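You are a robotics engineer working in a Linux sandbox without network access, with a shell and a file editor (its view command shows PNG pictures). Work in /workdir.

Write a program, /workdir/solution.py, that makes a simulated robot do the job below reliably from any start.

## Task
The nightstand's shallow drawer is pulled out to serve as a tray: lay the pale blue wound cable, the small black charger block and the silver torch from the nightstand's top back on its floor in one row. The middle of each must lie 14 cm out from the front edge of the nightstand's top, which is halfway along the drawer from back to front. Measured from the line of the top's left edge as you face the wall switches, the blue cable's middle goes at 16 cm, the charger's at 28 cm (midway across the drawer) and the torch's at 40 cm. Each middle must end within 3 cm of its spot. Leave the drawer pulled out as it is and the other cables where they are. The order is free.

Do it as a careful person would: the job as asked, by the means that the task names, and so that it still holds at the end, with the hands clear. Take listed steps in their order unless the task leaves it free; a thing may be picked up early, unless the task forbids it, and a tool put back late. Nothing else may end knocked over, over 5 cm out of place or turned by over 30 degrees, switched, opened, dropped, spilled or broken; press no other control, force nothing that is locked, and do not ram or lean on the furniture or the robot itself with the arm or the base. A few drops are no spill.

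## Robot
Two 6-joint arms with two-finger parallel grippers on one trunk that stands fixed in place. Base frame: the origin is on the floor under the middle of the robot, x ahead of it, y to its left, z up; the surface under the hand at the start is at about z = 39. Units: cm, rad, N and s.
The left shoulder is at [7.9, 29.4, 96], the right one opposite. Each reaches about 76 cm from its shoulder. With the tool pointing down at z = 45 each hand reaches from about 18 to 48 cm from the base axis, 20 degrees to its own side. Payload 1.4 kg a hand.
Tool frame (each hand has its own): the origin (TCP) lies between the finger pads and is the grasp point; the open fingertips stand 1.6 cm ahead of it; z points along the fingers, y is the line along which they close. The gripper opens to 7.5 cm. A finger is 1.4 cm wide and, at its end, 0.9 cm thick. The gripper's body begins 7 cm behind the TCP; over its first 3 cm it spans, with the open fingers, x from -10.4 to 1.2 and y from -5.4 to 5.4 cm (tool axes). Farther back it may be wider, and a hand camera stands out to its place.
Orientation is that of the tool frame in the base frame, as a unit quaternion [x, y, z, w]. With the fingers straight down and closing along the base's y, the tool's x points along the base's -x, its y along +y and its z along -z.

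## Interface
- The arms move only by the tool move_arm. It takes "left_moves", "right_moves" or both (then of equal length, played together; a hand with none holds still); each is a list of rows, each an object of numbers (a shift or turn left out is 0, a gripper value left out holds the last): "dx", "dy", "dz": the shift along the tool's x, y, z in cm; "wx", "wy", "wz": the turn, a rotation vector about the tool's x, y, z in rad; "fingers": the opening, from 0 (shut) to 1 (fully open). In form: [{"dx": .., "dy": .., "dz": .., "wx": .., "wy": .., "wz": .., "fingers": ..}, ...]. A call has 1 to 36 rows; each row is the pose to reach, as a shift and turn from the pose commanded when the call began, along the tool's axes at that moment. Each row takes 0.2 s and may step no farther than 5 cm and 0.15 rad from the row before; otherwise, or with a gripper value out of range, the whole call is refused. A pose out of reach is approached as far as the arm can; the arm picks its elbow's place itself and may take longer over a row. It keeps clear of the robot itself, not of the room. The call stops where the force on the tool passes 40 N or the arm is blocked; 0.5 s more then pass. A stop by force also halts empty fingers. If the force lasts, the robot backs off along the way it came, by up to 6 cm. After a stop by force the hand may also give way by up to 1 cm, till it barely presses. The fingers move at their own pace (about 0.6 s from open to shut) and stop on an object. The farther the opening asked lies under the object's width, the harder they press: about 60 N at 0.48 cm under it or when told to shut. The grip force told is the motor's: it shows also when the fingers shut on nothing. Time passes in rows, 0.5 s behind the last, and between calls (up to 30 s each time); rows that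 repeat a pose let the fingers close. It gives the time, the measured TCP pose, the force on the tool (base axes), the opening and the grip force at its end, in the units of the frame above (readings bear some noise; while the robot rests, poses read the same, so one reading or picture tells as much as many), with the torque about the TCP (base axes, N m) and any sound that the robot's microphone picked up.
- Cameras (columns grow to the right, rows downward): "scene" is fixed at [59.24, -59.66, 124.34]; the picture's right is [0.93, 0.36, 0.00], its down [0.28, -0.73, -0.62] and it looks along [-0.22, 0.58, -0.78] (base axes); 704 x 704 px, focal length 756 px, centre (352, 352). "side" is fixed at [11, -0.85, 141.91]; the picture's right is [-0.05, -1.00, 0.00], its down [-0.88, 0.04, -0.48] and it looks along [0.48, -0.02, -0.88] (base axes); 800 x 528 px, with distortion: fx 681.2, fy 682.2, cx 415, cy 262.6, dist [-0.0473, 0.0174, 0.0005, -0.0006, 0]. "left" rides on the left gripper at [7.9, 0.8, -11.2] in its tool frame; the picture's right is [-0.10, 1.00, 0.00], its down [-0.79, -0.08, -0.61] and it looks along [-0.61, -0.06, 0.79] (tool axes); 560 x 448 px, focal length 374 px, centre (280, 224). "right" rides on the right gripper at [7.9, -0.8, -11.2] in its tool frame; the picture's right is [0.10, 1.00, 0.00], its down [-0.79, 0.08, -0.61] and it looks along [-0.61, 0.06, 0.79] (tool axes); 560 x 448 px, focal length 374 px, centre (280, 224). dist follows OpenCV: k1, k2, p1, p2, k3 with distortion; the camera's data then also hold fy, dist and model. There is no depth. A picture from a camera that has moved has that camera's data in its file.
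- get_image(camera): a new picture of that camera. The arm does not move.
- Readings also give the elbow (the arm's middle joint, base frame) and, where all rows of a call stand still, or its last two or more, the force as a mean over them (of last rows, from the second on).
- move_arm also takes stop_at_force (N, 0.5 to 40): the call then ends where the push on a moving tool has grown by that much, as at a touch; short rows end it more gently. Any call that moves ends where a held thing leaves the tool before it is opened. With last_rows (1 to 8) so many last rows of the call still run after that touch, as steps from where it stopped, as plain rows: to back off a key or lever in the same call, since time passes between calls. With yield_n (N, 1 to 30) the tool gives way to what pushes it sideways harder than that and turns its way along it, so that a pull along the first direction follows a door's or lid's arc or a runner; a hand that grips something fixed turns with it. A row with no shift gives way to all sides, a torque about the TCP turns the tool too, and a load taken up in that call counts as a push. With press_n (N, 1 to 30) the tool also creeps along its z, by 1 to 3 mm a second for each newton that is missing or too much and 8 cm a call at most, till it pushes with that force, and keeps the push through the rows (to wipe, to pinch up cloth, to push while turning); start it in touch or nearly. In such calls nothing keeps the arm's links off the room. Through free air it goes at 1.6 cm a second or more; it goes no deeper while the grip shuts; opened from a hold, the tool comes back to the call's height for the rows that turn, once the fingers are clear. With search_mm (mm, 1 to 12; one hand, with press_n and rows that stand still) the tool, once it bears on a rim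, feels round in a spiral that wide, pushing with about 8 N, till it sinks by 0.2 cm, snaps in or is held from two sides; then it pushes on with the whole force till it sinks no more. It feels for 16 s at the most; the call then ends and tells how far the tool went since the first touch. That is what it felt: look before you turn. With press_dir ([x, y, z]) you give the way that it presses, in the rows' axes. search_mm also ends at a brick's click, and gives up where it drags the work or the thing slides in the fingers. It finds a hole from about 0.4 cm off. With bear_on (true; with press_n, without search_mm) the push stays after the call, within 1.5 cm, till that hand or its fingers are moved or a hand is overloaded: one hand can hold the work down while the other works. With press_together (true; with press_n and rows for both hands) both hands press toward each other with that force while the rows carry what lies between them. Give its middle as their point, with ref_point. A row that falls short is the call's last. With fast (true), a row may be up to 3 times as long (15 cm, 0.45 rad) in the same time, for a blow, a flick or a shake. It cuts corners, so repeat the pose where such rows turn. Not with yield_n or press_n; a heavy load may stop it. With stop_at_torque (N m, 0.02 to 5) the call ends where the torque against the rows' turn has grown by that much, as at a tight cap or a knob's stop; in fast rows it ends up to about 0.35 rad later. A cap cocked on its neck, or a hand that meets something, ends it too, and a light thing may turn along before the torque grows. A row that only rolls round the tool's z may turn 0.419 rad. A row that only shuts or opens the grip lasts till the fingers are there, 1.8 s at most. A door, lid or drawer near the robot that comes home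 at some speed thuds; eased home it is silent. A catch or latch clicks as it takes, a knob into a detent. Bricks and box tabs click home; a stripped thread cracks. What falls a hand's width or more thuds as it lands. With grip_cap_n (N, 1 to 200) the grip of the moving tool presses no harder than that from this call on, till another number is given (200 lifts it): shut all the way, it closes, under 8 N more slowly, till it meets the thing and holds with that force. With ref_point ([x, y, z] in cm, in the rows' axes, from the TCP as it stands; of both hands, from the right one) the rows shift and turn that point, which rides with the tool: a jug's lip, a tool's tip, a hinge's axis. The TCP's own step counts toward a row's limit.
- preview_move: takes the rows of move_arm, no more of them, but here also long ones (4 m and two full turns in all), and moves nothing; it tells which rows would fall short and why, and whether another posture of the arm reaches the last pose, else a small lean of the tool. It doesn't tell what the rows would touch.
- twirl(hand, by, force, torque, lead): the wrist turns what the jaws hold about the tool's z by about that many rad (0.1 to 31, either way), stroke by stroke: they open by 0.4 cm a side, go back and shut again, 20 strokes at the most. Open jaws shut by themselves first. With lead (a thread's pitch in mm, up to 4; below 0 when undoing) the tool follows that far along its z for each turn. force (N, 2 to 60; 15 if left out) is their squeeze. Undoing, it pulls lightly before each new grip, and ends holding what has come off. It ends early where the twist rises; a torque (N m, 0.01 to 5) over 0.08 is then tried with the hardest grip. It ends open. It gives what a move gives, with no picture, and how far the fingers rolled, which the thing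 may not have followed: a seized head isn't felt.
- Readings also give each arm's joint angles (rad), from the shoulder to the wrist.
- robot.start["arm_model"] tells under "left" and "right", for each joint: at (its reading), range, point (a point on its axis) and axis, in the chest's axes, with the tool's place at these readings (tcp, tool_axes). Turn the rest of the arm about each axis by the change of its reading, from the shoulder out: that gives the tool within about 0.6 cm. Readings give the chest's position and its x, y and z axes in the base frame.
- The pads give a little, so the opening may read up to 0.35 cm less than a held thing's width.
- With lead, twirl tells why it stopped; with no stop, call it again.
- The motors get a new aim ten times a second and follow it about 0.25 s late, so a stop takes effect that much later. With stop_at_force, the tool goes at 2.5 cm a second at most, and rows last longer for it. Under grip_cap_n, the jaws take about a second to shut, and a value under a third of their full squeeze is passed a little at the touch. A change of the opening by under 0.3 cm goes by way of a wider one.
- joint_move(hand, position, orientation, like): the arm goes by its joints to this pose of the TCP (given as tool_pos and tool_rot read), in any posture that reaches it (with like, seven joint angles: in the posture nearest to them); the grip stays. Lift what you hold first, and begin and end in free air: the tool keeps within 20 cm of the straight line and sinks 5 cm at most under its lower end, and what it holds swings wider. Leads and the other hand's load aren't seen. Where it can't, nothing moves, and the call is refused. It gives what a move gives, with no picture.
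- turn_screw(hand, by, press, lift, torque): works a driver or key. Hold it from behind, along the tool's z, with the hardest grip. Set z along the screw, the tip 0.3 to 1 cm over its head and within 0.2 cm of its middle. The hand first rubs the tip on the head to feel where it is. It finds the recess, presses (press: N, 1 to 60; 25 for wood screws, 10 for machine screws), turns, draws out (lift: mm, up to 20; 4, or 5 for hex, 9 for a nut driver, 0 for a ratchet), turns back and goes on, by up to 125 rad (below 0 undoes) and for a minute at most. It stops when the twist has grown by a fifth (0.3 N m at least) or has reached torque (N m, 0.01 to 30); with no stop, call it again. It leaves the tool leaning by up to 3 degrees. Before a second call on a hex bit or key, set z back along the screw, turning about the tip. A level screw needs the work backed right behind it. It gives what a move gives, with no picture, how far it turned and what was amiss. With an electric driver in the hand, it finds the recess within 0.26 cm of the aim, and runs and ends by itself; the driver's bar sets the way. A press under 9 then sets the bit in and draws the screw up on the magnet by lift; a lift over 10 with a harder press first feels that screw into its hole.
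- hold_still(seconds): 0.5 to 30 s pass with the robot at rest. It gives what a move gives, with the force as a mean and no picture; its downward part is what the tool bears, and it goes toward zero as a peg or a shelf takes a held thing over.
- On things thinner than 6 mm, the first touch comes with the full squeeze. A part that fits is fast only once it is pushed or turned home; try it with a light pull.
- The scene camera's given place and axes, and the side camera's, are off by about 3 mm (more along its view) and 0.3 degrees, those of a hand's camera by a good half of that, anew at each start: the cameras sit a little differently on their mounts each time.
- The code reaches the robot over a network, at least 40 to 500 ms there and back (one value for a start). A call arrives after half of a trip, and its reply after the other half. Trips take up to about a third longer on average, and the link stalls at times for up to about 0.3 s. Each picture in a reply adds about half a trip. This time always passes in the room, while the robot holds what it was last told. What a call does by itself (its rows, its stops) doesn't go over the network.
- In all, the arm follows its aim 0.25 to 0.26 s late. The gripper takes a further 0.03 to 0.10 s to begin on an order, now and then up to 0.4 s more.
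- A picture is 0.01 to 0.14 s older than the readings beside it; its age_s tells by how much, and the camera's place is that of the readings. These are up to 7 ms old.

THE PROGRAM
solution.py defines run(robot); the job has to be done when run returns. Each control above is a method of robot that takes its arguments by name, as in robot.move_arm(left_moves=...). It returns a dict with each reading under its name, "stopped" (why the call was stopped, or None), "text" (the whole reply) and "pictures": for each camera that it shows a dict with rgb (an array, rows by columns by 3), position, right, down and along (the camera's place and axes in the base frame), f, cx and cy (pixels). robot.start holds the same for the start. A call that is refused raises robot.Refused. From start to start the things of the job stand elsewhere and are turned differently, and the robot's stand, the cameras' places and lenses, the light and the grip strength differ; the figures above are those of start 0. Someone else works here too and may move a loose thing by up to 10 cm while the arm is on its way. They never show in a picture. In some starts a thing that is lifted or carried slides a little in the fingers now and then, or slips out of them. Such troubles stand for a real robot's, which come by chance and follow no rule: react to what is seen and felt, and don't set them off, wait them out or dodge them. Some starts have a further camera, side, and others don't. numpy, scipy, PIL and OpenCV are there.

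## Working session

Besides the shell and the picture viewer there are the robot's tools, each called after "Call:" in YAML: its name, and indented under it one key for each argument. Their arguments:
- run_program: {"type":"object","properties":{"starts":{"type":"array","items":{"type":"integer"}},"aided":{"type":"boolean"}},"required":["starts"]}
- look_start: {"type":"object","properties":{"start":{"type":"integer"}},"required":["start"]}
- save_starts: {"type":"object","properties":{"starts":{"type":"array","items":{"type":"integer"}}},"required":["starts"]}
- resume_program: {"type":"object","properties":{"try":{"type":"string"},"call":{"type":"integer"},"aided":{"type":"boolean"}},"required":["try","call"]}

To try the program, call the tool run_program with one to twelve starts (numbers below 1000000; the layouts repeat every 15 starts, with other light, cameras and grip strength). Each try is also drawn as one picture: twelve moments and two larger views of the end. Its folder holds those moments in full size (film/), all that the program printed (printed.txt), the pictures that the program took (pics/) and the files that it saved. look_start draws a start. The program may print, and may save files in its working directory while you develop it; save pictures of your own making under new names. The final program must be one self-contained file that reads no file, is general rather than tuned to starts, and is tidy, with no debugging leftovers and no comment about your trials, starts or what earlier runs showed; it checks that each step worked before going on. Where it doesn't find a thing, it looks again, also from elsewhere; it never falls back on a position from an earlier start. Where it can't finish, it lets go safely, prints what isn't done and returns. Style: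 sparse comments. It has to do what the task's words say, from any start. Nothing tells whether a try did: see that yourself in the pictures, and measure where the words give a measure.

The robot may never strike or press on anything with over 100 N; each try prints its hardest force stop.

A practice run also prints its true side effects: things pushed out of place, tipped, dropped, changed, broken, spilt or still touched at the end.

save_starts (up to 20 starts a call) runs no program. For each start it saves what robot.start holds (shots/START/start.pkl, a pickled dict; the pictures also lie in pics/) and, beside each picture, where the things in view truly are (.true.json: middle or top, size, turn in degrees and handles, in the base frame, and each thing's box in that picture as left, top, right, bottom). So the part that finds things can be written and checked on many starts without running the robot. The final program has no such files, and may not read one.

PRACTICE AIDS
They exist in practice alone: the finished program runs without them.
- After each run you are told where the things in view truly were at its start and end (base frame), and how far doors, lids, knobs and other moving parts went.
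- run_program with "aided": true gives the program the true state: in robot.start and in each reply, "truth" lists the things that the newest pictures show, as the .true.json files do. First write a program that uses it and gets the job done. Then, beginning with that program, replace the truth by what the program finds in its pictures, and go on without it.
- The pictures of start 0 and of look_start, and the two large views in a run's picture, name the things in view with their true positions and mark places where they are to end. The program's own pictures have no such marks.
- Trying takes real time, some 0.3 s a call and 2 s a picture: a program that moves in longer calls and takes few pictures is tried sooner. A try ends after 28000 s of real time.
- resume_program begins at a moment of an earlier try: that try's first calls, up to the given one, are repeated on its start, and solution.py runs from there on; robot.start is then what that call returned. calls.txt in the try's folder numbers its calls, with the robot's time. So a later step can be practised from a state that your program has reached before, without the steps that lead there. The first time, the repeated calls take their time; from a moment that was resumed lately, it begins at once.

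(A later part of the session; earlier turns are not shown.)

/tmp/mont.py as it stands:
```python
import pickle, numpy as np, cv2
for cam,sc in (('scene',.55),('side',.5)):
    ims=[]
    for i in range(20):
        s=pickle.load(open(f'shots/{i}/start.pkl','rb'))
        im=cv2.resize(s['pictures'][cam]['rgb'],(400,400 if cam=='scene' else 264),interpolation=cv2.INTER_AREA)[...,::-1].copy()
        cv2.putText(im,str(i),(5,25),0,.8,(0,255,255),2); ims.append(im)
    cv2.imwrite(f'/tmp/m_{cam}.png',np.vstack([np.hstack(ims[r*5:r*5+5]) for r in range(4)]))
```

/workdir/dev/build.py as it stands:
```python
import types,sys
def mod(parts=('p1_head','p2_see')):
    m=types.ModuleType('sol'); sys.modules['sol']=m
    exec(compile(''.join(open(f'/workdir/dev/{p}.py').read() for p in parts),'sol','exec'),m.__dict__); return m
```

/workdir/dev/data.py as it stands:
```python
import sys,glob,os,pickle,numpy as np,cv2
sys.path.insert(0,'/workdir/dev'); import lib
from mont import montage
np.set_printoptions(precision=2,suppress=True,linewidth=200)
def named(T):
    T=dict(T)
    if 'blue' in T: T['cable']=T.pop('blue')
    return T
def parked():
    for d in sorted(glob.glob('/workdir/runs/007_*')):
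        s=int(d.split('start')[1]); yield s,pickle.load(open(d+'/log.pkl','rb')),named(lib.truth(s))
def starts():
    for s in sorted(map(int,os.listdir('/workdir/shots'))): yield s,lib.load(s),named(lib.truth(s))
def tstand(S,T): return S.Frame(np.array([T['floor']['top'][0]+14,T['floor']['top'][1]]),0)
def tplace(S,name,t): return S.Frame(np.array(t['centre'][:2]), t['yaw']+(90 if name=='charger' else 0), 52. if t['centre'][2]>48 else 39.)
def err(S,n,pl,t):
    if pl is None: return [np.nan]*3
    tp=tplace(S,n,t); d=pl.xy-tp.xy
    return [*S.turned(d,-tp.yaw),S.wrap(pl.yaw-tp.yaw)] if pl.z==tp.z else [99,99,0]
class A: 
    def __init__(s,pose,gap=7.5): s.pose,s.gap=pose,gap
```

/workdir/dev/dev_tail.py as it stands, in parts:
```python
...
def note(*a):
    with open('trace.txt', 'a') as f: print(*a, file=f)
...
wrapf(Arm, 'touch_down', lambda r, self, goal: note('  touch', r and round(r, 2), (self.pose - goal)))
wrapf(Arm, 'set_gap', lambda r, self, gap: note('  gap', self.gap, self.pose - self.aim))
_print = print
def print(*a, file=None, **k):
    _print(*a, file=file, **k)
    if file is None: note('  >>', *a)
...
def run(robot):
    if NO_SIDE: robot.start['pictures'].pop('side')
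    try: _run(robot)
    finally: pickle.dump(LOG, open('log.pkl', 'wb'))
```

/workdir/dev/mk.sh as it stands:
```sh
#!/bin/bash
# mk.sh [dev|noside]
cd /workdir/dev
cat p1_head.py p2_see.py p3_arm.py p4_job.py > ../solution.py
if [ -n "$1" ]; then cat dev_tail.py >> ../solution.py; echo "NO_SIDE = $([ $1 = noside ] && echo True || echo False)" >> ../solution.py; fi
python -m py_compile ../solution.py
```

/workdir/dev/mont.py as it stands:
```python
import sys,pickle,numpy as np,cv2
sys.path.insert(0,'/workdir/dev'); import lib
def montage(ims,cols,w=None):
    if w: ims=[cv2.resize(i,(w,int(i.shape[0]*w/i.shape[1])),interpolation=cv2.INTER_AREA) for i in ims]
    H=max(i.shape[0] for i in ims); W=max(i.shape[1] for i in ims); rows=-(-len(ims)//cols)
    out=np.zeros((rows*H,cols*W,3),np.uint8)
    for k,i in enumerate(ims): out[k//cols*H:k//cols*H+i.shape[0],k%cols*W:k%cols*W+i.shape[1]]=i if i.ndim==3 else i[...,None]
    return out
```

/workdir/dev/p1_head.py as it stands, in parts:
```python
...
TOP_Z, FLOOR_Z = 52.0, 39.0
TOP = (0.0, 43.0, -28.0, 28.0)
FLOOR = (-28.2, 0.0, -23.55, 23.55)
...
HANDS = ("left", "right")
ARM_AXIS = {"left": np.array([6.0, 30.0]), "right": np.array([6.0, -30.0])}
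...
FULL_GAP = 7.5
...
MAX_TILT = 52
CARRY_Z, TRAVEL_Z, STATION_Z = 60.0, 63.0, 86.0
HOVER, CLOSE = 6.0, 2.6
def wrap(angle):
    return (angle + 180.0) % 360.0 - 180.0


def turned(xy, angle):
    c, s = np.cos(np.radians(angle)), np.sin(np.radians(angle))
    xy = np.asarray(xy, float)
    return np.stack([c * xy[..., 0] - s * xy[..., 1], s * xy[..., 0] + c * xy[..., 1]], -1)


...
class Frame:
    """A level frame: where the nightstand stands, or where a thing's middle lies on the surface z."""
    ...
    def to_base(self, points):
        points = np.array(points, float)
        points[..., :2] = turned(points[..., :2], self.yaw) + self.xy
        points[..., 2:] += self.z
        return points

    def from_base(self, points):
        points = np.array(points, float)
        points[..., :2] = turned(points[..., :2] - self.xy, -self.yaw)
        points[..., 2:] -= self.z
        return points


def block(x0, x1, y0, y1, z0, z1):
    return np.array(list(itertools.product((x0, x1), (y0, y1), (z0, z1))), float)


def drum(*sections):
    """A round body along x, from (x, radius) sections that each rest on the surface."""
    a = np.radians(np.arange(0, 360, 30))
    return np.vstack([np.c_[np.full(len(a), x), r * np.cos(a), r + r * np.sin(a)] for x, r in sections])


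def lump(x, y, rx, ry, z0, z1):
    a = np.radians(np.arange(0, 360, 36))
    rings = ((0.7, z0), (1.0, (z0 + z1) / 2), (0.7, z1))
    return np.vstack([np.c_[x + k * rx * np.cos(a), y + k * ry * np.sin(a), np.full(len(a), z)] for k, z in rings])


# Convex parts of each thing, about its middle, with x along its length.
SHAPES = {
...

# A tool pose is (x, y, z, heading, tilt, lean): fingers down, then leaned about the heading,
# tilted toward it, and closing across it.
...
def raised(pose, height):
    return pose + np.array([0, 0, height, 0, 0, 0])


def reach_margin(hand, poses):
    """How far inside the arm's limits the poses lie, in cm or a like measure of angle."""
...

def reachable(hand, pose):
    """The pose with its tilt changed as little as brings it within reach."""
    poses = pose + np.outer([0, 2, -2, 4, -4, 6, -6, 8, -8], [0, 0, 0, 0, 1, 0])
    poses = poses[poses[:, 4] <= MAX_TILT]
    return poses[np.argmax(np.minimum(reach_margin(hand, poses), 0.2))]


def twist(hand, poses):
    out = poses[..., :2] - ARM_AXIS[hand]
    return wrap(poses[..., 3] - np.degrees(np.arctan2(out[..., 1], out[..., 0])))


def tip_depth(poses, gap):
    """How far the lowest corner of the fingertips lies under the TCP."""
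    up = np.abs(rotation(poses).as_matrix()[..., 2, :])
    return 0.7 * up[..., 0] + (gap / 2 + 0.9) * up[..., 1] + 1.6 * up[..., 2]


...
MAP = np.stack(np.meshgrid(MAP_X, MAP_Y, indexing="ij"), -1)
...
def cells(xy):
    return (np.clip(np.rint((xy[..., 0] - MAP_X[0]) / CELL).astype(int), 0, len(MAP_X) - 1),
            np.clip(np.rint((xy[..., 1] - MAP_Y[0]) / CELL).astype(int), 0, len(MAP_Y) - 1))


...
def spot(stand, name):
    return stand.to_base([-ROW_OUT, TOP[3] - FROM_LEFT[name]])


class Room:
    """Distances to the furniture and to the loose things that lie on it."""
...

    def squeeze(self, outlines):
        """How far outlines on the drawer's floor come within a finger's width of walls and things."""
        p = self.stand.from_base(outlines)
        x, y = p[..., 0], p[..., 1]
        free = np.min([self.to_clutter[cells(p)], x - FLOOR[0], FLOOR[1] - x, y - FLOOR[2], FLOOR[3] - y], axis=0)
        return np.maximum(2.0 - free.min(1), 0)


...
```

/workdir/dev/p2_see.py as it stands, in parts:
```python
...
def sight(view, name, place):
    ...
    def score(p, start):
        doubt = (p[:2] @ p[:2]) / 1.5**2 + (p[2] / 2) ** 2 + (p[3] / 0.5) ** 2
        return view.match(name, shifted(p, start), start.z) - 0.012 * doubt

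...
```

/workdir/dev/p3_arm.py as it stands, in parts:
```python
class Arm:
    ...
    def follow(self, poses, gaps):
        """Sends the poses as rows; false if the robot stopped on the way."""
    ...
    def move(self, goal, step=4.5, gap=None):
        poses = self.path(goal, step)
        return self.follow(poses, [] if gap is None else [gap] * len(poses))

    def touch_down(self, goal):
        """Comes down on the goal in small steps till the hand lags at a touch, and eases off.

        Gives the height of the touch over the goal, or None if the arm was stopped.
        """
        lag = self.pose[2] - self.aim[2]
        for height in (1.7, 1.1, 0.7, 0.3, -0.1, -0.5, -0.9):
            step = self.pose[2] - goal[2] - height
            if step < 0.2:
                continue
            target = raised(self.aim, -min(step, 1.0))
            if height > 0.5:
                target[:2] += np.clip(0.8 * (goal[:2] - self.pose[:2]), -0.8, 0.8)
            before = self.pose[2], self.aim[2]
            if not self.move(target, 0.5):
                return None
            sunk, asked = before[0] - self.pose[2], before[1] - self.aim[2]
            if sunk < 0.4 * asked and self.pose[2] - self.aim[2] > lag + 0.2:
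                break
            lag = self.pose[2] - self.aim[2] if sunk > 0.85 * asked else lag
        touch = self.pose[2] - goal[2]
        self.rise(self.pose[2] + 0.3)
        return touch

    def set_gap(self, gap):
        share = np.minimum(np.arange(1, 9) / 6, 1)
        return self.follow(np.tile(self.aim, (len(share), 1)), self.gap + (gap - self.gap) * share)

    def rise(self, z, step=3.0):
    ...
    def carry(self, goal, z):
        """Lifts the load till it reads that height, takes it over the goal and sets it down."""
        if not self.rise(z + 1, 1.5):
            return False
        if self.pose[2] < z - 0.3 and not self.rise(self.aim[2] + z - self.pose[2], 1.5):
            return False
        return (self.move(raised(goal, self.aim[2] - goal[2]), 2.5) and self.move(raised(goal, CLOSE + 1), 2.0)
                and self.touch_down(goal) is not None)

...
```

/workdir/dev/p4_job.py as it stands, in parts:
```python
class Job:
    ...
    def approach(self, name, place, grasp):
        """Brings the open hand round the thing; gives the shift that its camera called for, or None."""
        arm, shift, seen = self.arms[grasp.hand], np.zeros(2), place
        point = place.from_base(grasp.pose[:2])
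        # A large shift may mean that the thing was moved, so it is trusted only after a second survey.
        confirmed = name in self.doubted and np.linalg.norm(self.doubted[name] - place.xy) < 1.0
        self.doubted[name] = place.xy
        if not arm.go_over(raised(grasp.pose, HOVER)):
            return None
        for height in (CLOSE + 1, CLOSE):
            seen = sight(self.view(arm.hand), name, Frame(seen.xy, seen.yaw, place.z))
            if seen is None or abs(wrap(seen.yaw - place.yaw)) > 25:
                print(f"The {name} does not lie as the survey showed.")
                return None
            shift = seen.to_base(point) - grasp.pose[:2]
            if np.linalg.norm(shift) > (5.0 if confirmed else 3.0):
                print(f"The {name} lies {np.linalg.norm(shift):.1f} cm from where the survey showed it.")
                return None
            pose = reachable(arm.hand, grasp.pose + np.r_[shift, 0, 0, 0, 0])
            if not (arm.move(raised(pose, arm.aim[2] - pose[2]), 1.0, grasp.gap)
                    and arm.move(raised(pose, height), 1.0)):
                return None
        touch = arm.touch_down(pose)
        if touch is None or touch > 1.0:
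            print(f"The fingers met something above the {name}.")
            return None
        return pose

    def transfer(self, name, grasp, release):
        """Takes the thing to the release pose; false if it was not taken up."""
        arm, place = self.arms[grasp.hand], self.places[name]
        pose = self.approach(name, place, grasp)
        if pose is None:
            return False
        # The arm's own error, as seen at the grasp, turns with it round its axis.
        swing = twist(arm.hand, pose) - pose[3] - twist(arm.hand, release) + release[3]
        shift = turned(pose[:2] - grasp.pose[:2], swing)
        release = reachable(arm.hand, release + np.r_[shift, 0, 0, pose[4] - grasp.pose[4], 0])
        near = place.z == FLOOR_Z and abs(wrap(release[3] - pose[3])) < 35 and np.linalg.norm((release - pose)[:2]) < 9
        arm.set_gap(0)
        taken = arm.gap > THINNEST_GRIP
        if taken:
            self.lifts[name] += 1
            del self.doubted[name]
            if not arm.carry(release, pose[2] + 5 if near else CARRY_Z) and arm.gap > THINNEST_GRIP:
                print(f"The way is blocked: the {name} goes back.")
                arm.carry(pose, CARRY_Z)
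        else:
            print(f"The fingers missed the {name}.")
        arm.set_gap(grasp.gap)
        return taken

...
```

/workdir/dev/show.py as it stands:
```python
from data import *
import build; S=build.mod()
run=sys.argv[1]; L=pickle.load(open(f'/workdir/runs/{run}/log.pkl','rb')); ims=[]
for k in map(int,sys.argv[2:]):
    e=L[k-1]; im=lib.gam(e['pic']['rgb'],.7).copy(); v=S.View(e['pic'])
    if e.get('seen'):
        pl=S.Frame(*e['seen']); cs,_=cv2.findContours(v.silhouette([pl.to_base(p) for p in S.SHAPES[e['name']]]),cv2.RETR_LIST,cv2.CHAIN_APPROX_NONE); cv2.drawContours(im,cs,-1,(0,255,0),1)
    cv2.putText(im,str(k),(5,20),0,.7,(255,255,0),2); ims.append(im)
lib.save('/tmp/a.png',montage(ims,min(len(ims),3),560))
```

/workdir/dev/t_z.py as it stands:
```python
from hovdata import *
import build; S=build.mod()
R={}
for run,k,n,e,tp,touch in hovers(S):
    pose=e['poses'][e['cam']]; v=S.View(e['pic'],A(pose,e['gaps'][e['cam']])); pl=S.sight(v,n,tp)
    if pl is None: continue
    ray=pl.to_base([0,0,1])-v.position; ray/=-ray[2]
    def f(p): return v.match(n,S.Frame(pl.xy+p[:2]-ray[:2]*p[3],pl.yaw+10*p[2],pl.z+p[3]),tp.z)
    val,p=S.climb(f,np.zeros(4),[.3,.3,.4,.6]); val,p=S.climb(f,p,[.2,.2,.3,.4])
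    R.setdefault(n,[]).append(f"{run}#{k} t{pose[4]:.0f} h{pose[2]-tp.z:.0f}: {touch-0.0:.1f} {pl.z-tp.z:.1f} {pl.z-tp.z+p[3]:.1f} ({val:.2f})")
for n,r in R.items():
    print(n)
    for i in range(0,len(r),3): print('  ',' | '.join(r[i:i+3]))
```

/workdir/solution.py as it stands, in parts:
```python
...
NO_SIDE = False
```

View /tmp/a.png

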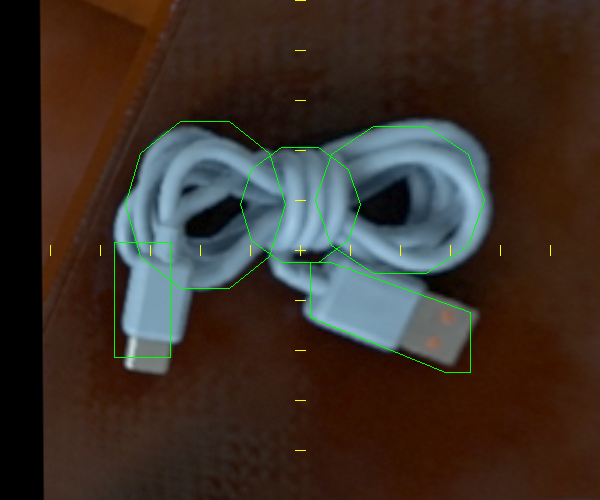

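```bash
cd /workdir/dev; python - <<'E'
s=open('p1_head.py').read()
old=s[s.index('# Convex parts of each thing'):s.index('# A tool pose is')]
new='''def chamfered(x0, x1, y0, y1, z0, z1, cut):
    return np.vstack([block(x0 + a, x1 - a, y0 + b, y1 - b, z0 + c, z1 - c) for a, b, c in cut * (1 - np.eye(3))])


# Convex parts of each thing, about its middle, with x along its length.
SHAPES = {
    "torch": [drum((-8.35, 1.6), (2.3, 1.75)), drum((2.3, 1.75), (4.3, 2.15), (8.35, 2.2))],
    "cable": [lump(-1.9, 0.9, 1.7, 1.75, 0.0, 2.1), lump(2.1, 1.0, 1.75, 1.65, 0.0, 2.1),
              lump(0.0, 0.9, 1.2, 1.2, 0.0, 2.2), block(-3.6, -2.4, -2.15, 0.15, 1.2, 1.9),
              np.vstack([block(0.1, 0.6, -1.35, -0.25, 0.1, 0.8), block(2.9, 3.4, -2.35, -1.15, 0.1, 0.7)])],
    "charger": [chamfered(-2.9, 1.3, -1.8, 1.8, 0.0, 2.3, 0.25)],
}
# Ways to hold each thing: the point gripped, the hand's turn from the thing's x, the width there, a cost.
GRIPS = {
    "torch": [((x, 0.0), turn, 3.4 + abs(turn) / 25, abs(x + 2.5) * 1.3 + (turn / 7) ** 2) for turn in (-15, 0, 15)
              for x in (-1.5, -2.5, -3.5, -4.5, -5.5, -6.5, -7.2, -7.8, -8.3, -8.8)],
    "cable": [((-0.2 - turn / 20, 0.6 - (turn / 60) ** 2), turn, 4.2 + abs(turn) / 35, (turn / 14) ** 2)
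              for turn in range(-45, 46, 9)] + [((x, 0.1), 0, 5.0, 9.0) for x in (-2.3, 2.3)],
    "charger": [((-0.8, 0.0), turn, 3.6 + abs(turn) / 22, (turn / 10) ** 2) for turn in range(-30, 31, 10)]
    + [((-2.2, 0.0), 0, 3.6, 9.0), ((0.0, 0.0), 90, 5.8, 10.0)],
}
LEANS = {"torch": range(-21, 22, 7), "cable": range(-8, 9, 4), "charger": range(-8, 9, 4)}
LONGEST_LEVER = 5.0  # gripped farther from its middle, a thing is drawn nearer instead of lifted


'''
s=s.replace(old,new)
old=s[s.index('def reachable('):s.index('def twist(')]
new='''def reachable(hand, pose):
    """The pose, tilted or drawn in as little as brings it within reach."""
    inward = ARM_AXIS[hand] - pose[:2]
    inward /= np.linalg.norm(inward)
    changes = sorted(itertools.product(np.arange(0, 5, 0.25), range(-8, 9, 2)), key=lambda c: 8 * c[0] + abs(c[1]))
    poses = pose + np.array([(*inward * draw, 0, 0, tilt, 0) for draw, tilt in changes])
    return poses[np.argmax((reach_margin(hand, poses) > 0) & (poses[:, 4] <= MAX_TILT))]


'''
s=s.replace(old,new)
old=s[s.index('    def squeeze('):]
new='''    def squeeze(self, outlines, ground):
        """How far outlines come within a finger's width of other things and the rim of their ground."""
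        p = self.stand.from_base(outlines)
        x, y = p[..., 0], p[..., 1]
        free = np.min([self.to_clutter[cells(p)], x - ground[0], ground[1] - x, y - ground[2], ground[3] - y], axis=0)
        return np.maximum(2.0 - free.min(1), 0)


@dataclass
class Grasp:
    hand: str
    pose: np.ndarray
    gap: float
    held: Frame  # how the thing lies once the fingers have squared it
    cost: float


def grasps(room, name, place):
    """Reachable ways to take the thing, best first."""
    found = []
    slants = np.array(list(itertools.product(range(-16, MAX_TILT + 1, 4), LEANS[name])), float)
    for (point, turn, width, cost), flip, hand in itertools.product(GRIPS[name], (0, 180), HANDS):
        squared = place.yaw + (turn if turn < 90 else 0)
        held = Frame(place.to_base(point) - turned(point, squared), squared, place.z)
        for gap in sorted({min(width + spare, FULL_GAP) for spare in (1.6, 2.4, 3.2)}):
            poses = np.c_[np.tile([*place.to_base(point), 0, wrap(place.yaw + turn + flip)], (len(slants), 1)), slants]
            poses[:, 2] = place.z + 0.25 + tip_depth(poses, gap)
            margin = np.minimum(reach_margin(hand, poses), reach_margin(hand, raised(poses, HOVER)))
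            poses, margin = poses[margin > 0], margin[margin > 0]
            if not len(poses):
                continue
            crowding = room.crowding(poses, gap)
            costs = (cost + (poses[:, 4] / 20) ** 2 + 8 * (poses[:, 5] / max(LEANS[name])) ** 2
                     + 2 * np.maximum(1.2 - margin, 0) + (twist(hand, poses) / 90) ** 2
                     + 8 * crowding + 1.2 * (width + 3.2 - gap))
            found += [Grasp(hand, poses[i], gap, held, costs[i]) for i in np.argsort(costs)[:2] if crowding[i] < 1.3]
    return sorted(found, key=lambda grasp: grasp.cost)


def best_release(room, name, grasp, level, middles, turns, costs):
    """Of these ways to lay the held thing on that level, the one that costs least with its risks."""
    held = grasp.held
    poses = np.tile(raised(grasp.pose, level - held.z), (len(middles), 1))
    poses[:, :2] = middles + turned(grasp.pose[:2] - held.xy, turns)
    poses[:, 3] = wrap(poses[:, 3] + turns)
    margin = np.minimum(*(reach_margin(grasp.hand, raised(poses, h)) for h in (0, CARRY_Z - level - 1)))
    keep = margin > 0.3
    if not keep.any():
        return np.inf, None
    poses, middles, turns, margin = poses[keep], middles[keep], turns[keep], margin[keep]
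    hull = cv2.convexHull(np.vstack(SHAPES[name])[:, :2].astype(np.float32))[:, 0]
    outline = np.vstack([hull + share * (np.roll(hull, 1, axis=0) - hull) for share in (0, 0.25, 0.5, 0.75)])
    squeeze = room.squeeze(middles[:, None] + turned(outline[None], (held.yaw + turns)[:, None]),
                           TOP if level == TOP_Z else FLOOR)
    crowding = room.crowding(poses, grasp.gap)
    costs = (costs[keep] + 12 * crowding + 4 * squeeze + 2 * np.maximum(1.2 - margin, 0)
             + (twist(grasp.hand, poses) / 90) ** 2 + np.abs(turns) / 90)
    costs[(crowding > 1.3) | (squeeze > 1.7)] = np.inf
    return costs.min(), poses[costs.argmin()]


def into_drawer(room, name, grasp):
    """Lays the thing on its spot or else, to be taken up anew, as near as the hand has room."""
    steps = (0, 0.7, -0.7, 2, -2, 4, -4, 6, -6)
    options = np.array(list(itertools.product(steps, steps, range(-180, 180, 10))), float)
    off, turns = np.linalg.norm(options[:, :2], axis=1), options[:, 2]
    askew = np.sin(np.radians(grasp.held.yaw + turns - room.stand.yaw)) ** 2 * (name == "torch")
    detour = (5 if grasp.held.z == TOP_Z else 12) + 0.3 * off + askew
    costs = np.where(off < 1.2, 2 * off + 14 * askew, detour)
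    return best_release(room, name, grasp, FLOOR_Z, spot(room.stand, name) + options[:, :2], turns, costs)


def drawn_nearer(room, name, grasp):
    """Draws the thing over the top toward its front edge."""
    options = np.array(list(itertools.product((4, 6, 8), range(-30, 31, 10))), float)
    middles = grasp.held.xy - turned(options[:, :1] * (1, 0), room.stand.yaw + options[:, 1])
    costs = 20 - options[:, 0] + (options[:, 1] / 20) ** 2
    return best_release(room, name, grasp, TOP_Z, middles, np.zeros(len(options)), costs)


def plan(room, name, place):
    """The best grasp and the tool pose to let go at, or None."""
    best, least = None, np.inf
    for grasp in grasps(room, name, place)[:30]:
        liftable = np.linalg.norm(grasp.pose[:2] - grasp.held.xy) < LONGEST_LEVER
        if grasp.cost < least and (liftable or place.z == TOP_Z):
            cost, release = (into_drawer if liftable else drawn_nearer)(room, name, grasp)
            if grasp.cost + cost < least:
                best, least = (grasp, release), grasp.cost + cost
    return best


'''
s=s.replace(old,new)
open('p1_head.py','w').write(s)

s=open('p2_see.py').read()
s=s.replace("(p[3] / 0.5) ** 2","(p[3] / 0.7) ** 2")
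open('p2_see.py','w').write(s)

s=open('p3_arm.py').read()
s=s.replace("for height in (1.7, 1.1, 0.7, 0.3, -0.1, -0.5, -0.9):","for height in (2.4, 1.7, 1.1, 0.7, 0.3, -0.1, -0.5, -0.9, -1.3):")
s=s.replace('''    def set_gap(self, gap):
        share = np.minimum(np.arange(1, 9) / 6, 1)
        return self.follow(np.tile(self.aim, (len(share), 1)), self.gap + (gap - self.gap) * share)
''','''    def set_gap(self, gap, lift=0.0):
        """Moves the fingers gently, lifting their tips off the ground meanwhile."""
        shares = np.minimum(np.arange(1, 9) / 6, 1)
        poses = np.array([raised(self.aim, lift * share) for share in shares])
        return self.follow(poses, self.gap + (gap - self.gap) * shares)
''')
s=s.replace('''        return (self.move(raised(goal, self.aim[2] - goal[2]), 2.5) and self.move(raised(goal, CLOSE + 1), 2.0)
                and self.touch_down(goal) is not None)''','''        height = self.aim[2] - goal[2]
        return (self.move(raised(goal, height), 1.0 if height < CLOSE else 2.5)
                and self.move(raised(goal, min(height, CLOSE + 1)), 2.0) and self.touch_down(goal) is not None)''')
open('p3_arm.py','w').write(s)

s=open('p4_job.py').read()
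s=s.replace("touch > 1.0","touch > 1.8")
s=s.replace('''        near = place.z == FLOOR_Z and abs(wrap(release[3] - pose[3])) < 35 and np.linalg.norm((release - pose)[:2]) < 9
''','''        near = place.z == FLOOR_Z and abs(wrap(release[3] - pose[3])) < 35 and np.linalg.norm((release - pose)[:2]) < 9
        z = arm.pose[2] if release[2] > TOP_Z else pose[2] + 5 if near else CARRY_Z
''').replace("arm.carry(release, pose[2] + 5 if near else CARRY_Z)","arm.carry(release, z)").replace("arm.carry(pose, CARRY_Z)","arm.carry(pose, z)").replace("arm.set_gap(grasp.gap)","arm.set_gap(grasp.gap, 0.8)")
open('p4_job.py','w').write(s)
s=open('dev_tail.py').read()
s=s.replace("lambda r, self, gap: note(","lambda r, self, gap, lift=0: note(")
open('dev_tail.py','w').write(s)
E
cat > tfar.py <<'E'
from data import *
import build,time; S=build.mod()
stand=S.Frame(np.array([57.,0]),0); room=S.Room(stand,S.MAP[...,0]>44.5)
for y,yaw in ((-24,0),(-16,0),(-20,25),(-20,-25)):
  for x in (70,72,74,76,77.4,78,78.6,79.2):
    t=time.time(); pl=S.Frame(np.array([x,y]),yaw,52.); p=S.plan(room,'torch',pl)
    print(y,yaw,x,p and (pl.from_base(p[0].pose[:2]).round(1)[0],p[0].pose[3:].round(),p[1][:3].round()),end='; ' if p else ' ')
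    if not p: break
  print(round(time.time()-t,1))
E
python tfar.py | sed 's/array//g; s/np.float64//g'; python t_z.py | sed 's/ t[-0-9]* h[0-9]*//g; s/00[0-9]_//g' | cut -c1-150
```

```text
-24 0 70 ((-3.5), ([ 0., 44.,  0.]), ([ 44., -12.,  41.])); -24 0 72 ((-3.5), ([ 0., 48.,  0.]), ([44., -8., 41.])); -24 0 74 ((-6.5), ([ 0., 48.,  0.]), ([ 62., -23.,  54.])); -24 0 76 ((-8.8), ([ 0., 48.,  0.]), ([ 59., -23.,  54.])); -24 0 77.4 ((-8.8), ([ 0., 52.,  0.]), ([ 61., -23.,  54.])); -24 0 78 ((-8.8), ([ 0., 52.,  0.]), ([ 61., -23.,  54.])); -24 0 78.6 ((-8.8), ([-15.,  52.,  14.]), ([ 63., -20.,  54.])); -24 0 79.2 None 1.3
-16 0 70 ((-3.5), ([ 0., 48.,  7.]), ([44., -8., 41.])); -16 0 72 ((-6.5), ([ 0., 48.,  0.]), ([ 62., -16.,  54.])); -16 0 74 ((-8.3), ([ 0., 48.,  0.]), ([ 60., -16.,  54.])); -16 0 76 ((-8.8), ([ 0., 52.,  7.]), ([ 59., -16.,  54.])); -16 0 77.4 ((-8.8), ([-15.,  52.,  21.]), ([ 61., -16.,  55.])); -16 0 78 None 1.3
-20 25 70 ((-2.5), ([25., 48., -7.]), ([ 45., -10.,  41.])); -20 25 72 ((-4.5), ([25., 48., -7.]), ([46., -9., 41.])); -20 25 74 ((-7.2), ([25., 48., -7.]), ([ 61., -23.,  54.])); -20 25 76 ((-8.8), ([25., 52., -7.]), ([ 60., -24.,  54.])); -20 25 77.4 ((-8.8), ([ 25.,  52., -14.]), ([ 61., -24.,  54.])); -20 25 78 ((-8.8), ([ 40.,  52., -21.]), ([ 62., -24.,  55.])); -20 25 78.6 None 1.4
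-20 -25 70 ((-3.5), ([-25.,  48.,   7.]), ([ 45., -12.,  41.])); -20 -25 72 ((-4.5), ([-25.,  48.,  14.]), ([43., -9., 41.])); -20 -25 74 ((-8.8), ([-25.,  48.,   7.]), ([ 60., -16.,  54.])); -20 -25 76 ((-8.8), ([-25.,  52.,  14.]), ([ 60., -16.,  54.])); -20 -25 77.4 None 1.4
torch
   3#3: 0.0 0.4 0.3 (0.83) | 3#11: -0.2 -0.4 -0.5 (0.68) | 6#6: -0.4 -0.1 -0.6 (0.84)
   6#14: -0.3 -0.5 -0.6 (0.60) | 14#3: 0.3 0.5 0.5 (0.86) | 14#11: -0.2 -0.3 -1.6 (0.67)
   14#19: -0.3 -0.4 -1.0 (0.67) | 3#3: -0.1 0.3 0.3 (0.82) | 3#4: -0.1 0.6 0.6 (0.72)
   3#7: -0.1 -0.2 -0.2 (0.64) | 3#8: -0.1 -0.2 -0.5 (0.64) | 6#6: -0.5 0.0 -0.1 (0.84)
   6#7: -0.5 0.0 -0.1 (0.83) | 6#10: -0.4 -0.7 -0.9 (0.61) | 6#11: -0.4 -0.6 -1.0 (0.62)
   6#14: -0.3 -0.6 -0.9 (0.66) | 6#15: -0.3 -0.5 -1.1 (0.67)
cable
   3#19: -0.2 0.1 -0.1 (0.74) | 6#22: 0.3 0.5 0.9 (0.78) | 6#30: 0.1 0.3 0.2 (0.68)
   6#38: 0.5 0.3 0.7 (0.67) | 6#45: 0.6 0.3 0.6 (0.68) | 14#27: 0.3 0.1 0.3 (0.66)
   14#35: 0.5 0.3 0.7 (0.62) | 14#43: 0.4 1.0 1.3 (0.79) | 14#51: 0.2 -0.0 -0.1 (0.71)
   14#12: 1.2 0.6 0.7 (0.70) | 14#13: 1.2 0.9 1.1 (0.66) | 14#20: 1.2 0.7 0.7 (0.70)
   14#21: 1.2 0.4 1.0 (0.65) | 14#28: 1.3 0.6 0.8 (0.71) | 14#29: 1.3 0.9 1.1 (0.68)
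   14#36: 1.2 0.4 0.7 (0.70) | 14#37: 1.2 0.5 1.3 (0.66) | 14#44: 1.2 0.7 0.7 (0.71)
   14#45: 1.2 0.7 0.9 (0.70) | 3#11: -0.2 0.1 0.1 (0.73) | 3#12: -0.2 0.3 -0.1 (0.73)
   6#18: 0.2 0.7 0.9 (0.77) | 6#19: 0.2 0.1 0.4 (0.71)
charger
   3#27: -0.1 -0.2 -0.3 (0.98) | 6#52: 0.3 0.4 0.4 (0.97) | 6#60: 0.4 -0.4 -0.7 (0.84)
   6#68: -0.2 -0.4 -0.9 (0.89) | 14#59: 0.6 1.1 1.4 (0.88) | 14#67: 0.7 0.2 0.0 (0.77)
   14#75: 0.7 0.2 0.0 (0.81) | 14#83: 2.8 0.2 -0.1 (0.86) | 3#15: -0.2 -0.3 -0.4 (0.96)
   3#16: -0.2 -0.1 -0.2 (0.99) | 6#22: 0.7 0.6 0.6 (0.96) | 6#23: 0.7 0.8 0.8 (0.92)
```

```bash
cd /workdir/dev; sed -i 's/abs(x + 2.5) \* 1.3 + (turn \/ 7) \*\* 2) for turn in (-15, 0, 15)/cost + (turn \/ 7) ** 2) for turn in (-15, 0, 15)/; s/for x in (-1.5, -2.5, -3.5, -4.5, -5.5, -6.5, -7.2, -7.8, -8.3, -8.8)\]/for x, cost in ((-1.5, 1), (-2.5, 0), (-3.5, 1.2), (-4.5, 3), (-6, 4), (-7, 6), (-7.6, 12), (-8.2, 20), (-8.8, 30))]/' p1_head.py
python - <<'E'
s=open('/workdir/dev/dev_tail.py').read()
s=s.replace("    if NO_SIDE: robot.start['pictures'].pop('side')\n","    robot.start['pictures'] = dict.fromkeys(['scene'] if NO_SIDE else ['scene', 'side'])\n")
open('/workdir/dev/dev_tail.py','w').write(s)
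E
python tfar.py | sed 's/array//g; s/np.float64//g' | head -2; ./mk.sh dev; head -22 ../runs/008_start14/calls.txt | cut -c1-110
```

```text
-24 0 70 ((-3.5), ([ 0., 44.,  0.]), ([ 44., -12.,  41.])); -24 0 72 ((-3.5), ([ 0., 48.,  0.]), ([44., -8., 41.])); -24 0 74 ((-6.0), ([ 0., 52.,  0.]), ([ 62., -23.,  54.])); -24 0 76 ((-7.0), ([ 0., 52.,  0.]), ([ 61., -23.,  54.])); -24 0 77.4 ((-8.2), ([ 0., 52.,  0.]), ([ 61., -23.,  54.])); -24 0 78 ((-8.8), ([ 0., 52.,  0.]), ([ 61., -23.,  54.])); -24 0 78.6 ((-8.8), ([-15.,  52.,  14.]), ([ 63., -20.,  54.])); -24 0 79.2 None 1.2
-16 0 70 ((-3.5), ([ 0., 48.,  7.]), ([44., -8., 41.])); -16 0 72 ((-6.0), ([ 0., 48.,  0.]), ([ 62., -16.,  54.])); -16 0 74 ((-6.0), ([ 0., 52.,  7.]), ([ 62., -16.,  54.])); -16 0 76 ((-7.6), ([ 0., 52., 14.]), ([ 60., -16.,  54.])); -16 0 77.4 ((-8.8), ([-15.,  52.,  21.]), ([ 61., -16.,  55.])); -16 0 78 None 1.2
1 1.4 s move_arm
2 3.3 s joint_move
3 4.7 s move_arm
4 6.6 s joint_move
5 6.7 s get_image
6 7.1 s get_image
7 17.1 s joint_move
8 20.3 s move_arm
9 21.3 s move_arm
10 21.4 s get_image
11 22.5 s move_arm
12 23.5 s move_arm
13 26.7 s move_arm
14 28.6 s joint_move
15 28.7 s get_image
16 28.9 s get_image
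17 32.6 s get_image
18 32.8 s get_image
19 34.8 s joint_move
20 36.6 s move_arm
21 36.7 s get_image
22 38.9 s move_arm
```

Call:
resume_program:
  try: "008_start14"
  call: 14
  aided: true

```text
start 14: the program ran to its end; ended at 697 s after 389 calls; force stops 0; side effects: none; picture: runs/009_start14/film.png
truly, at the start (base frame, cm): charger middle [61.7, 7.0, 53.1], turned -90.0 degrees; nightstand drawer top [43.0, 0.0, 39.0], turned -90.0 degrees; torch middle [67.7, -22.6, 54.2], turned 0.0 degrees; wound cable middle [60.5, 15.8, 52.9], turned -83.0 degrees; nightstand drawer middle [45.0, 0.0, 41.9], slid to 30.0 (shut 0.0, open 30.0); wound cable middle [65.4, -7.1, 53.4], turned -139.0 degrees; handset middle [41.4, -57.7, 60.6], turned -90.0 degrees; small plug middle [66.8, 0.3, 52.3], turned 123.0 degrees
truly, at the end (base frame, cm): charger middle [43.3, 0.4, 40.1], turned -145.0 degrees; nightstand drawer top [43.0, 0.0, 39.0], turned -90.0 degrees; torch middle [43.8, -11.5, 41.2], turned 38.0 degrees; wound cable middle [43.5, 13.2, 39.9], turned -131.0 degrees; handset cord middle [17.2, -63.3, 55.9]
truly, parts that move: nightstand drawer slides from 0 (shut) to 300 (open) mm: 300 at the start, 299.9 to 300 on the way, 300 at the end; night light switch turns from -4 (shut) to 4 (open) degrees: -4.5 at the start, -4.5 to -4.5 on the way, -4.5 at the end; window bed lamp switch turns from -4 (shut) to 4 (open) degrees: -4.5 at the start, -4.5 to -4.5 on the way, -4.5 at the end; wall bed lamp switch turns from -4 (shut) to 4 (open) degrees: -4.5 at the start, -4.5 to -4.5 on the way, -4.5 at the end; hall light switch turns from -4 (shut) to 4 (open) degrees: 4.5 at the start, 4.5 to 4.5 on the way, 4.5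 at the end; room light switch turns from -4 (shut) to 4 (open) degrees: 4.5 at the start, 4.5 to 4.5 on the way, 4.5 at the end; please clean switch turns from -4 (shut) to 4 (open) degrees: -4.5 at the start, -4.5 to -4.5 on the way, -4.5 at the end
The fingers met something above the torch.
The fingers met something above the torch.
The fingers met something above the torch.
The fingers met something above the torch.
The fingers missed the cable.
The fingers met something above the cable.
The left arm was stopped: stopped in row 5 (left hand): the held thing left the tool; the commanded pose is now the measured one
The fingers missed the cable.
torch 0.9256004039320352
cable 1.2162811263898852
charger 0.7047539548429125
```

```bash
cd /workdir; cat > dev/tr.sh <<'E'
#!/bin/bash
sed 's/array//g; s/np.float64//g; s/ minf//g; s/  */ /g; s/\[ /[/g; s/ vs truth/ T/; s/[(),'"'"']//g' /workdir/runs/$1/trace.txt | cut -c1-170
E
chmod +x dev/tr.sh; dev/tr.sh 009_start14
```

```text
#2 survey torch [77.4 -24.6]-2 e0.4/1 cable [60.6 15.2]-85 e0.6/-2 charg [61.8 6.6]1 e0.4/1
 plan torch right [69.2 -24.2 54.1 -2.5 52.  7. ] 6.6 [61.3 -22.8 54.1 -2.5 52.  7. ]
 #3 sight [1.  0.4] 1 0.6 T [1. 0.] 2
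 #4 sight [1.3 0.2] 0 0.4 T [2.3 0.3] 2
 touch 2.01 [-1.2 -0.2 1. 0.3 -1.4 -0.3]
 >> The fingers met something above the torch.
#6 survey torch [77.4 -24.5]-2 e0.3/1 cable [60.6 15.2]-84 e0.6/-1 charg [61.9 6.6]2 e0.4/2
 plan torch right [69.2 -24.2 54.1 -2.4 52.  7. ] 6.6 [61.3 -22.8 54.1 -2.4 52.  7. ]
 #7 sight [0.7 0.3] 2 0.8 T [0.7 0. ] 3
 #8 sight [1.  0.3] 0 0.6 T [1.7 0.3] 3
 touch 0.31 [-0.4 0. 0.5 -0. 0.7 -0. ]
 gap 2.87 [-0.2 -0.1 -0.3 -0.1 0.4 0. ]
 touch 0.57 [-0.7 -0.4 0.6 0.4 -1.2 -0.7]
 gap 6.62 [-0.7 -0.2 -0.9 0.2 -1. -0.5]
#10 survey torch [69.4 -23.7]-2 e0.3/0 cable [60.7 15.2]-85 e0.6/-2 charg [61.9 6.6]3 e0.5/3
 plan torch right [66.9 -23.7 53.9 -2.  44.  0. ] 6.6 [45.2 -10.  40.9 38.  44.  0. ]
 #11 sight [1.6 0.3] 3 0.4 T [1.5 0. ] 3
 #12 sight [0.7 -0.1] -1 0.6 T [2.2 -0. ] 2
 touch 2.14 [-1.6 -0.1 0.7 0.5 -2.6 -1.1]
 >> The fingers met something above the torch.
#14 survey torch [69.2 -23.7]-1 e0.4/1 cable [60.6 15.2]-86 e0.7/-3 charg [61.9 6.6]0 e0.4/0
 plan torch right [66.7 -23.7 53.9 -1.4 44.  0. ] 6.6 [45.2 -10.1 40.9 38.6 44.  0. ]
 #15 sight [1.6 0.4] 2 0.5 T [1.4 0. ] 2
 #16 sight [0.5 -0.1] 1 0.6 T [2.  -0.1] 3
 touch 0.37 [-0.4 -0.1 0.5 -0.6 0.5 0.5]
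 gap 2.93 [-0.2 -0.2 -0.3 -0.5 -0.1 0.3]
 touch 0.31 [0.7 0.3 0.3 -0.4 -1. 0. ]
 gap 6.6 [-0.6 -0.4 -0.7 -0.4 -1.2 0.2]
#18 survey torch [48.9 -9.2]35 m6.6 e0.3/-0 cable [60.6 15.2]-85 e0.7/-2 charg [61.9 6.6]2 e0.5/2
 plan torch right [46.9 -10.6 41.5 34.8 20.  -7. ] 6.6 [43.4 -12.3 41.5 44.8 20.  -7. ]
 #19 sight [1.6 0.5] 5 -0.4 T [1.5 0.2] 5
 #20 sight [0.7 0.1] 0 -0.7 T [2.2 0.3] 4
 touch 2.43 [-0.9 -0.3 2.1 -0.3 -0.6 -0.4]
 >> The fingers met something above the torch.
#22 survey torch [49. -9.1]35 m6.8 e0.3/-0 cable [60.6 15.1]-86 e0.7/-3 charg [61.8 6.5]1 e0.5/1
 plan torch right [46.2 -11.1 41.5 34.8 16.  -7. ] 6.6 [42.7 -13.  41.5 44.8 16.  -7. ]
 #23 sight [1.5 0.6] 5 -0.4 T [1.5 0.3] 5
 #24 sight [0.4 -0. ] 0 -0.6 T [2.  0.3] 5
 touch 2.87 [-0.9 -0.6 2.5 -0.1 -0.9 -0.1]
 >> The fingers met something above the torch.
#30 surveyT torch [49. -9.4]36 m6.6 e0.6/1 cable [60.8 15.1]-86 e0.7/-3 charg [61.9 6.6]2 e0.5/2
 plan torch right [46.2 -11.5 41.5 36.5 16.  -7. ] 6.6 [42.8 -13.  41.5 46.5 16.  -7. ]
 #31 sight [1.  0.8] 5 -0.1 T [0.9 0.3] 6
 #32 sight [0.1 0.1] 0 -0.3 T [1.  0.4] 6
 touch 1.42 [-1.4 -0.7 0.8 0.1 -1.7 0.4]
 gap 2.7 [-0.5 -0.4 -0.3 -0. -0.7 0.4]
 touch 1.48 [-0. 0.1 1.7 -0.1 0.6 -0.5]
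 gap 6.59 [-0.5 -0.4 -0.6 -0.1 -0.8 0.1]
#34 survey torch [46.5 -10.4]41 m3.9 e0.3/-0 cable [60.6 15.1]-85 e0.7/-2 charg [61.8 6.6]1 e0.4/1
 plan torch right [44.6 -12.  41.  40.8 12.  0. ] 6.6 [41.3 -13.4 41.  40.8 12.  0. ]
 #35 sight [1.1 0.6] 6 -0.3 T [1.1 0.3] 5
 #36 sight [0.5 0.1] 0 -0.5 T [1.6 0.4] 5
 touch -0.19 [-0.2 -0.1 -0.1 -0.1 0.4 -0.4]
 gap 2.92 [0. -0.2 -0.2 -0.1 -0.3 -0.3]
 touch -0.14 [0.3 0.2 -0.1 0. -0.1 -0.3]
 gap 6.56 [-0.6 -0.4 -0.5 -0.2 -0.7 0.1]
#38 survey torch [44.1 -11.7]38 m1.3 e0.4/-0 cable [60.6 15.2]-86 e0.7/-3 charg [61.8 6.6]1 e0.4/1
 plan cable left [60.7 17.2 54.3 -49.5 28.  4. ] 7.5 [41.7 10.1 41.3 50.5 28.  4. ]
 #39 sight [1.3 0.3] 4 -0.1 T [1.9 -0. ] 1
 #40 sight [-0.6 -0.2] 0 0.3 T [1.3 -0.1] 1
 touch 0.21 [-0.2 0.1 0.4 -0. 0.8 0.4]
 gap 1.54 [0.5 0.1 0.3 -0.2 1. 0.6]
 >> The fingers missed the cable.
 gap 7.47 [-0.5 0.4 -0.9 0.4 -0.7 -0.4]
#42 survey torch [44. -11.8]38 m1.1 e0.3/-0 cable [60.8 13.4]-110 e0.6/-2 charg [61.8 6.6]2 e0.4/2
 plan cable left [60.8 12.2 54.4 43.2 40.  -8. ] 7.5 [43.  10.3 41.4 63.2 40.  -8. ]
 #43 sight [0.7 -1.4] 8 0.2 T [0.4 -1.9] 7
 #44 sight [-0.  0.2] -1 0.1 T [0.3 -1.7] 5
 touch 2.21 [-1.5 0.8 1.2 -1.6 -0.6 3. ]
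 >> The fingers met something above the cable.
#50 surveyT torch [44.3 -11.9]39 m1.3 e0.7/1 cable [61.1 13.3]-112 e0.7/2 charg [61.8 6.6]2 e0.5/-0
 plan cable left [61.  12.1 54.4 40.8 40.  -8. ] 6.6 [42.9 10.3 41.4 60.8 40.  -8. ]
 #51 sight [0.5 -1.3] 4 0.3 T [0.3 -1.9] 6
 #52 sight [0.2 0.3] 0 0.2 T [0.4 -1.6] 6
 touch 0.83 [-1.6 0.9 -0.6 -2.3 -0.9 3.5]
 >> The left arm was stopped: stopped in row 5 left hand: the held thing left the tool; the commanded pose is now the measured one
 gap 1.54 [0. 0. 0. 0. 0. 0.]
 >> The fingers missed the cable.
 gap 6.53 [-0.7 0.3 -1. -1.6 -0.8 1.8]
#58 surveyT torch [44.2 -11.9]38 m1.2 e0.6/0 cable [61.7 13.6]-144 e0.7/-2 charg [61.6 6.6]6 e0.5/4
 plan cable left [61.9 13.  54.1 27.4 44.  -4. ] 6.1 [44.1 10.9 41.1 47.4 44.  -4. ]
 #59 sight [0.6 -1.3] 9 0.4 T [0.6 -2. ] 7
 #60 sight [-0.7 0.3] -7 0.6 T [-0.1 -1.7] 0
 touch 0.83 [-0.2 0.1 1.1 0.3 0.2 -0.3]
 gap 2.48 [-0.1 0.3 -0.2 -0.2 0.2 0.4]
 touch 0.37 [-0.7 0.6 0.4 -0.6 0.2 0.9]
 gap 6.01 [-0.5 0.4 -0.7 -0.5 0.1 0.9]
#62 survey torch [44. -11.7]38 m1.1 e0.3/-0 cable [43.6 12.5]-135 m1.1 e0.7/-4 charg [61.3 6.9]5 e0.4/2
 plan charger left [60.5 6.8 53.9 -5.  40.  0. ] 7.3 [42.7 0.2 40.9 -55.  40.  0. ]
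 #63 sight [0.5 -1.2] 5 1.1 T [0.7 -1.5] 7
 #64 sight [-0.2 0.3] 1 1.0 T [0.5 -1.2] 8
 touch 0.88 [0.1 -0. 1.2 -0. 0.6 -0.2]
 gap 3.49 [-0.2 -0. -0.1 -0.2 -0.4 0.1]
 touch 1.08 [-0.3 0.2 1.2 0.1 0.3 0. ]
 gap 7.23 [-0.6 0.5 -0.8 0.1 -0.9 -0.2]
#66 survey torch [43.9 -11.9]37 m0.9 e0.4/-1 cable [43.7 12.6]-135 m1.2 e0.6/-4 charg [43.4 0.2]-57 m0.7 e0.3/-2
 >> torch 0.9256004039320352
 >> cable 1.2162811263898852
 >> charger 0.7047539548429125
```

```bash
cd /workdir/dev; python - <<'E'
from data import *
import build,itertools; S=build.mod()
stand=S.Frame(np.array([57.,0]),0); room=S.Room(stand,S.MAP[...,0]>44.5); pl=S.Frame(np.array([60.5,15.8]),-83,52.)
for turn in (0,9,18,27):
    row=[]
    for lean in (0,4,8,12,16):
        P=np.array([[*pl.to_base([-0.2-turn/40,0.4]),0,pl.yaw+turn,t,lean] for t in range(0,53,2)],float); P[:,2]=52.25+S.tip_depth(P,7.5)
        m=S.reach_margin('left',P); ok=np.flatnonzero(m>0.7)
        row.append(f"l{lean}: "+(f"t{P[ok[0],4]:.0f} cr{room.crowding(P[ok[:1]],7.5)[0]:.1f}" if len(ok) else '-'))
    print(turn,*row,sep=' | ')
E
python show.py 009_start14 39 40 44 52 60 64
```

```text
0 | l0: - | l4: - | l8: - | l12: t30 cr1.0 | l16: t18 cr0.0
9 | l0: - | l4: t48 cr3.1 | l8: t34 cr1.8 | l12: t24 cr0.0 | l16: t18 cr0.0
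18 | l0: t46 cr2.8 | l4: t36 cr1.9 | l8: t28 cr0.1 | l12: t24 cr0.0 | l16: t20 cr0.0
27 | l0: t36 cr1.5 | l4: t32 cr0.6 | l8: t28 cr0.0 | l12: t24 cr0.0 | l16: t20 cr0.0
```

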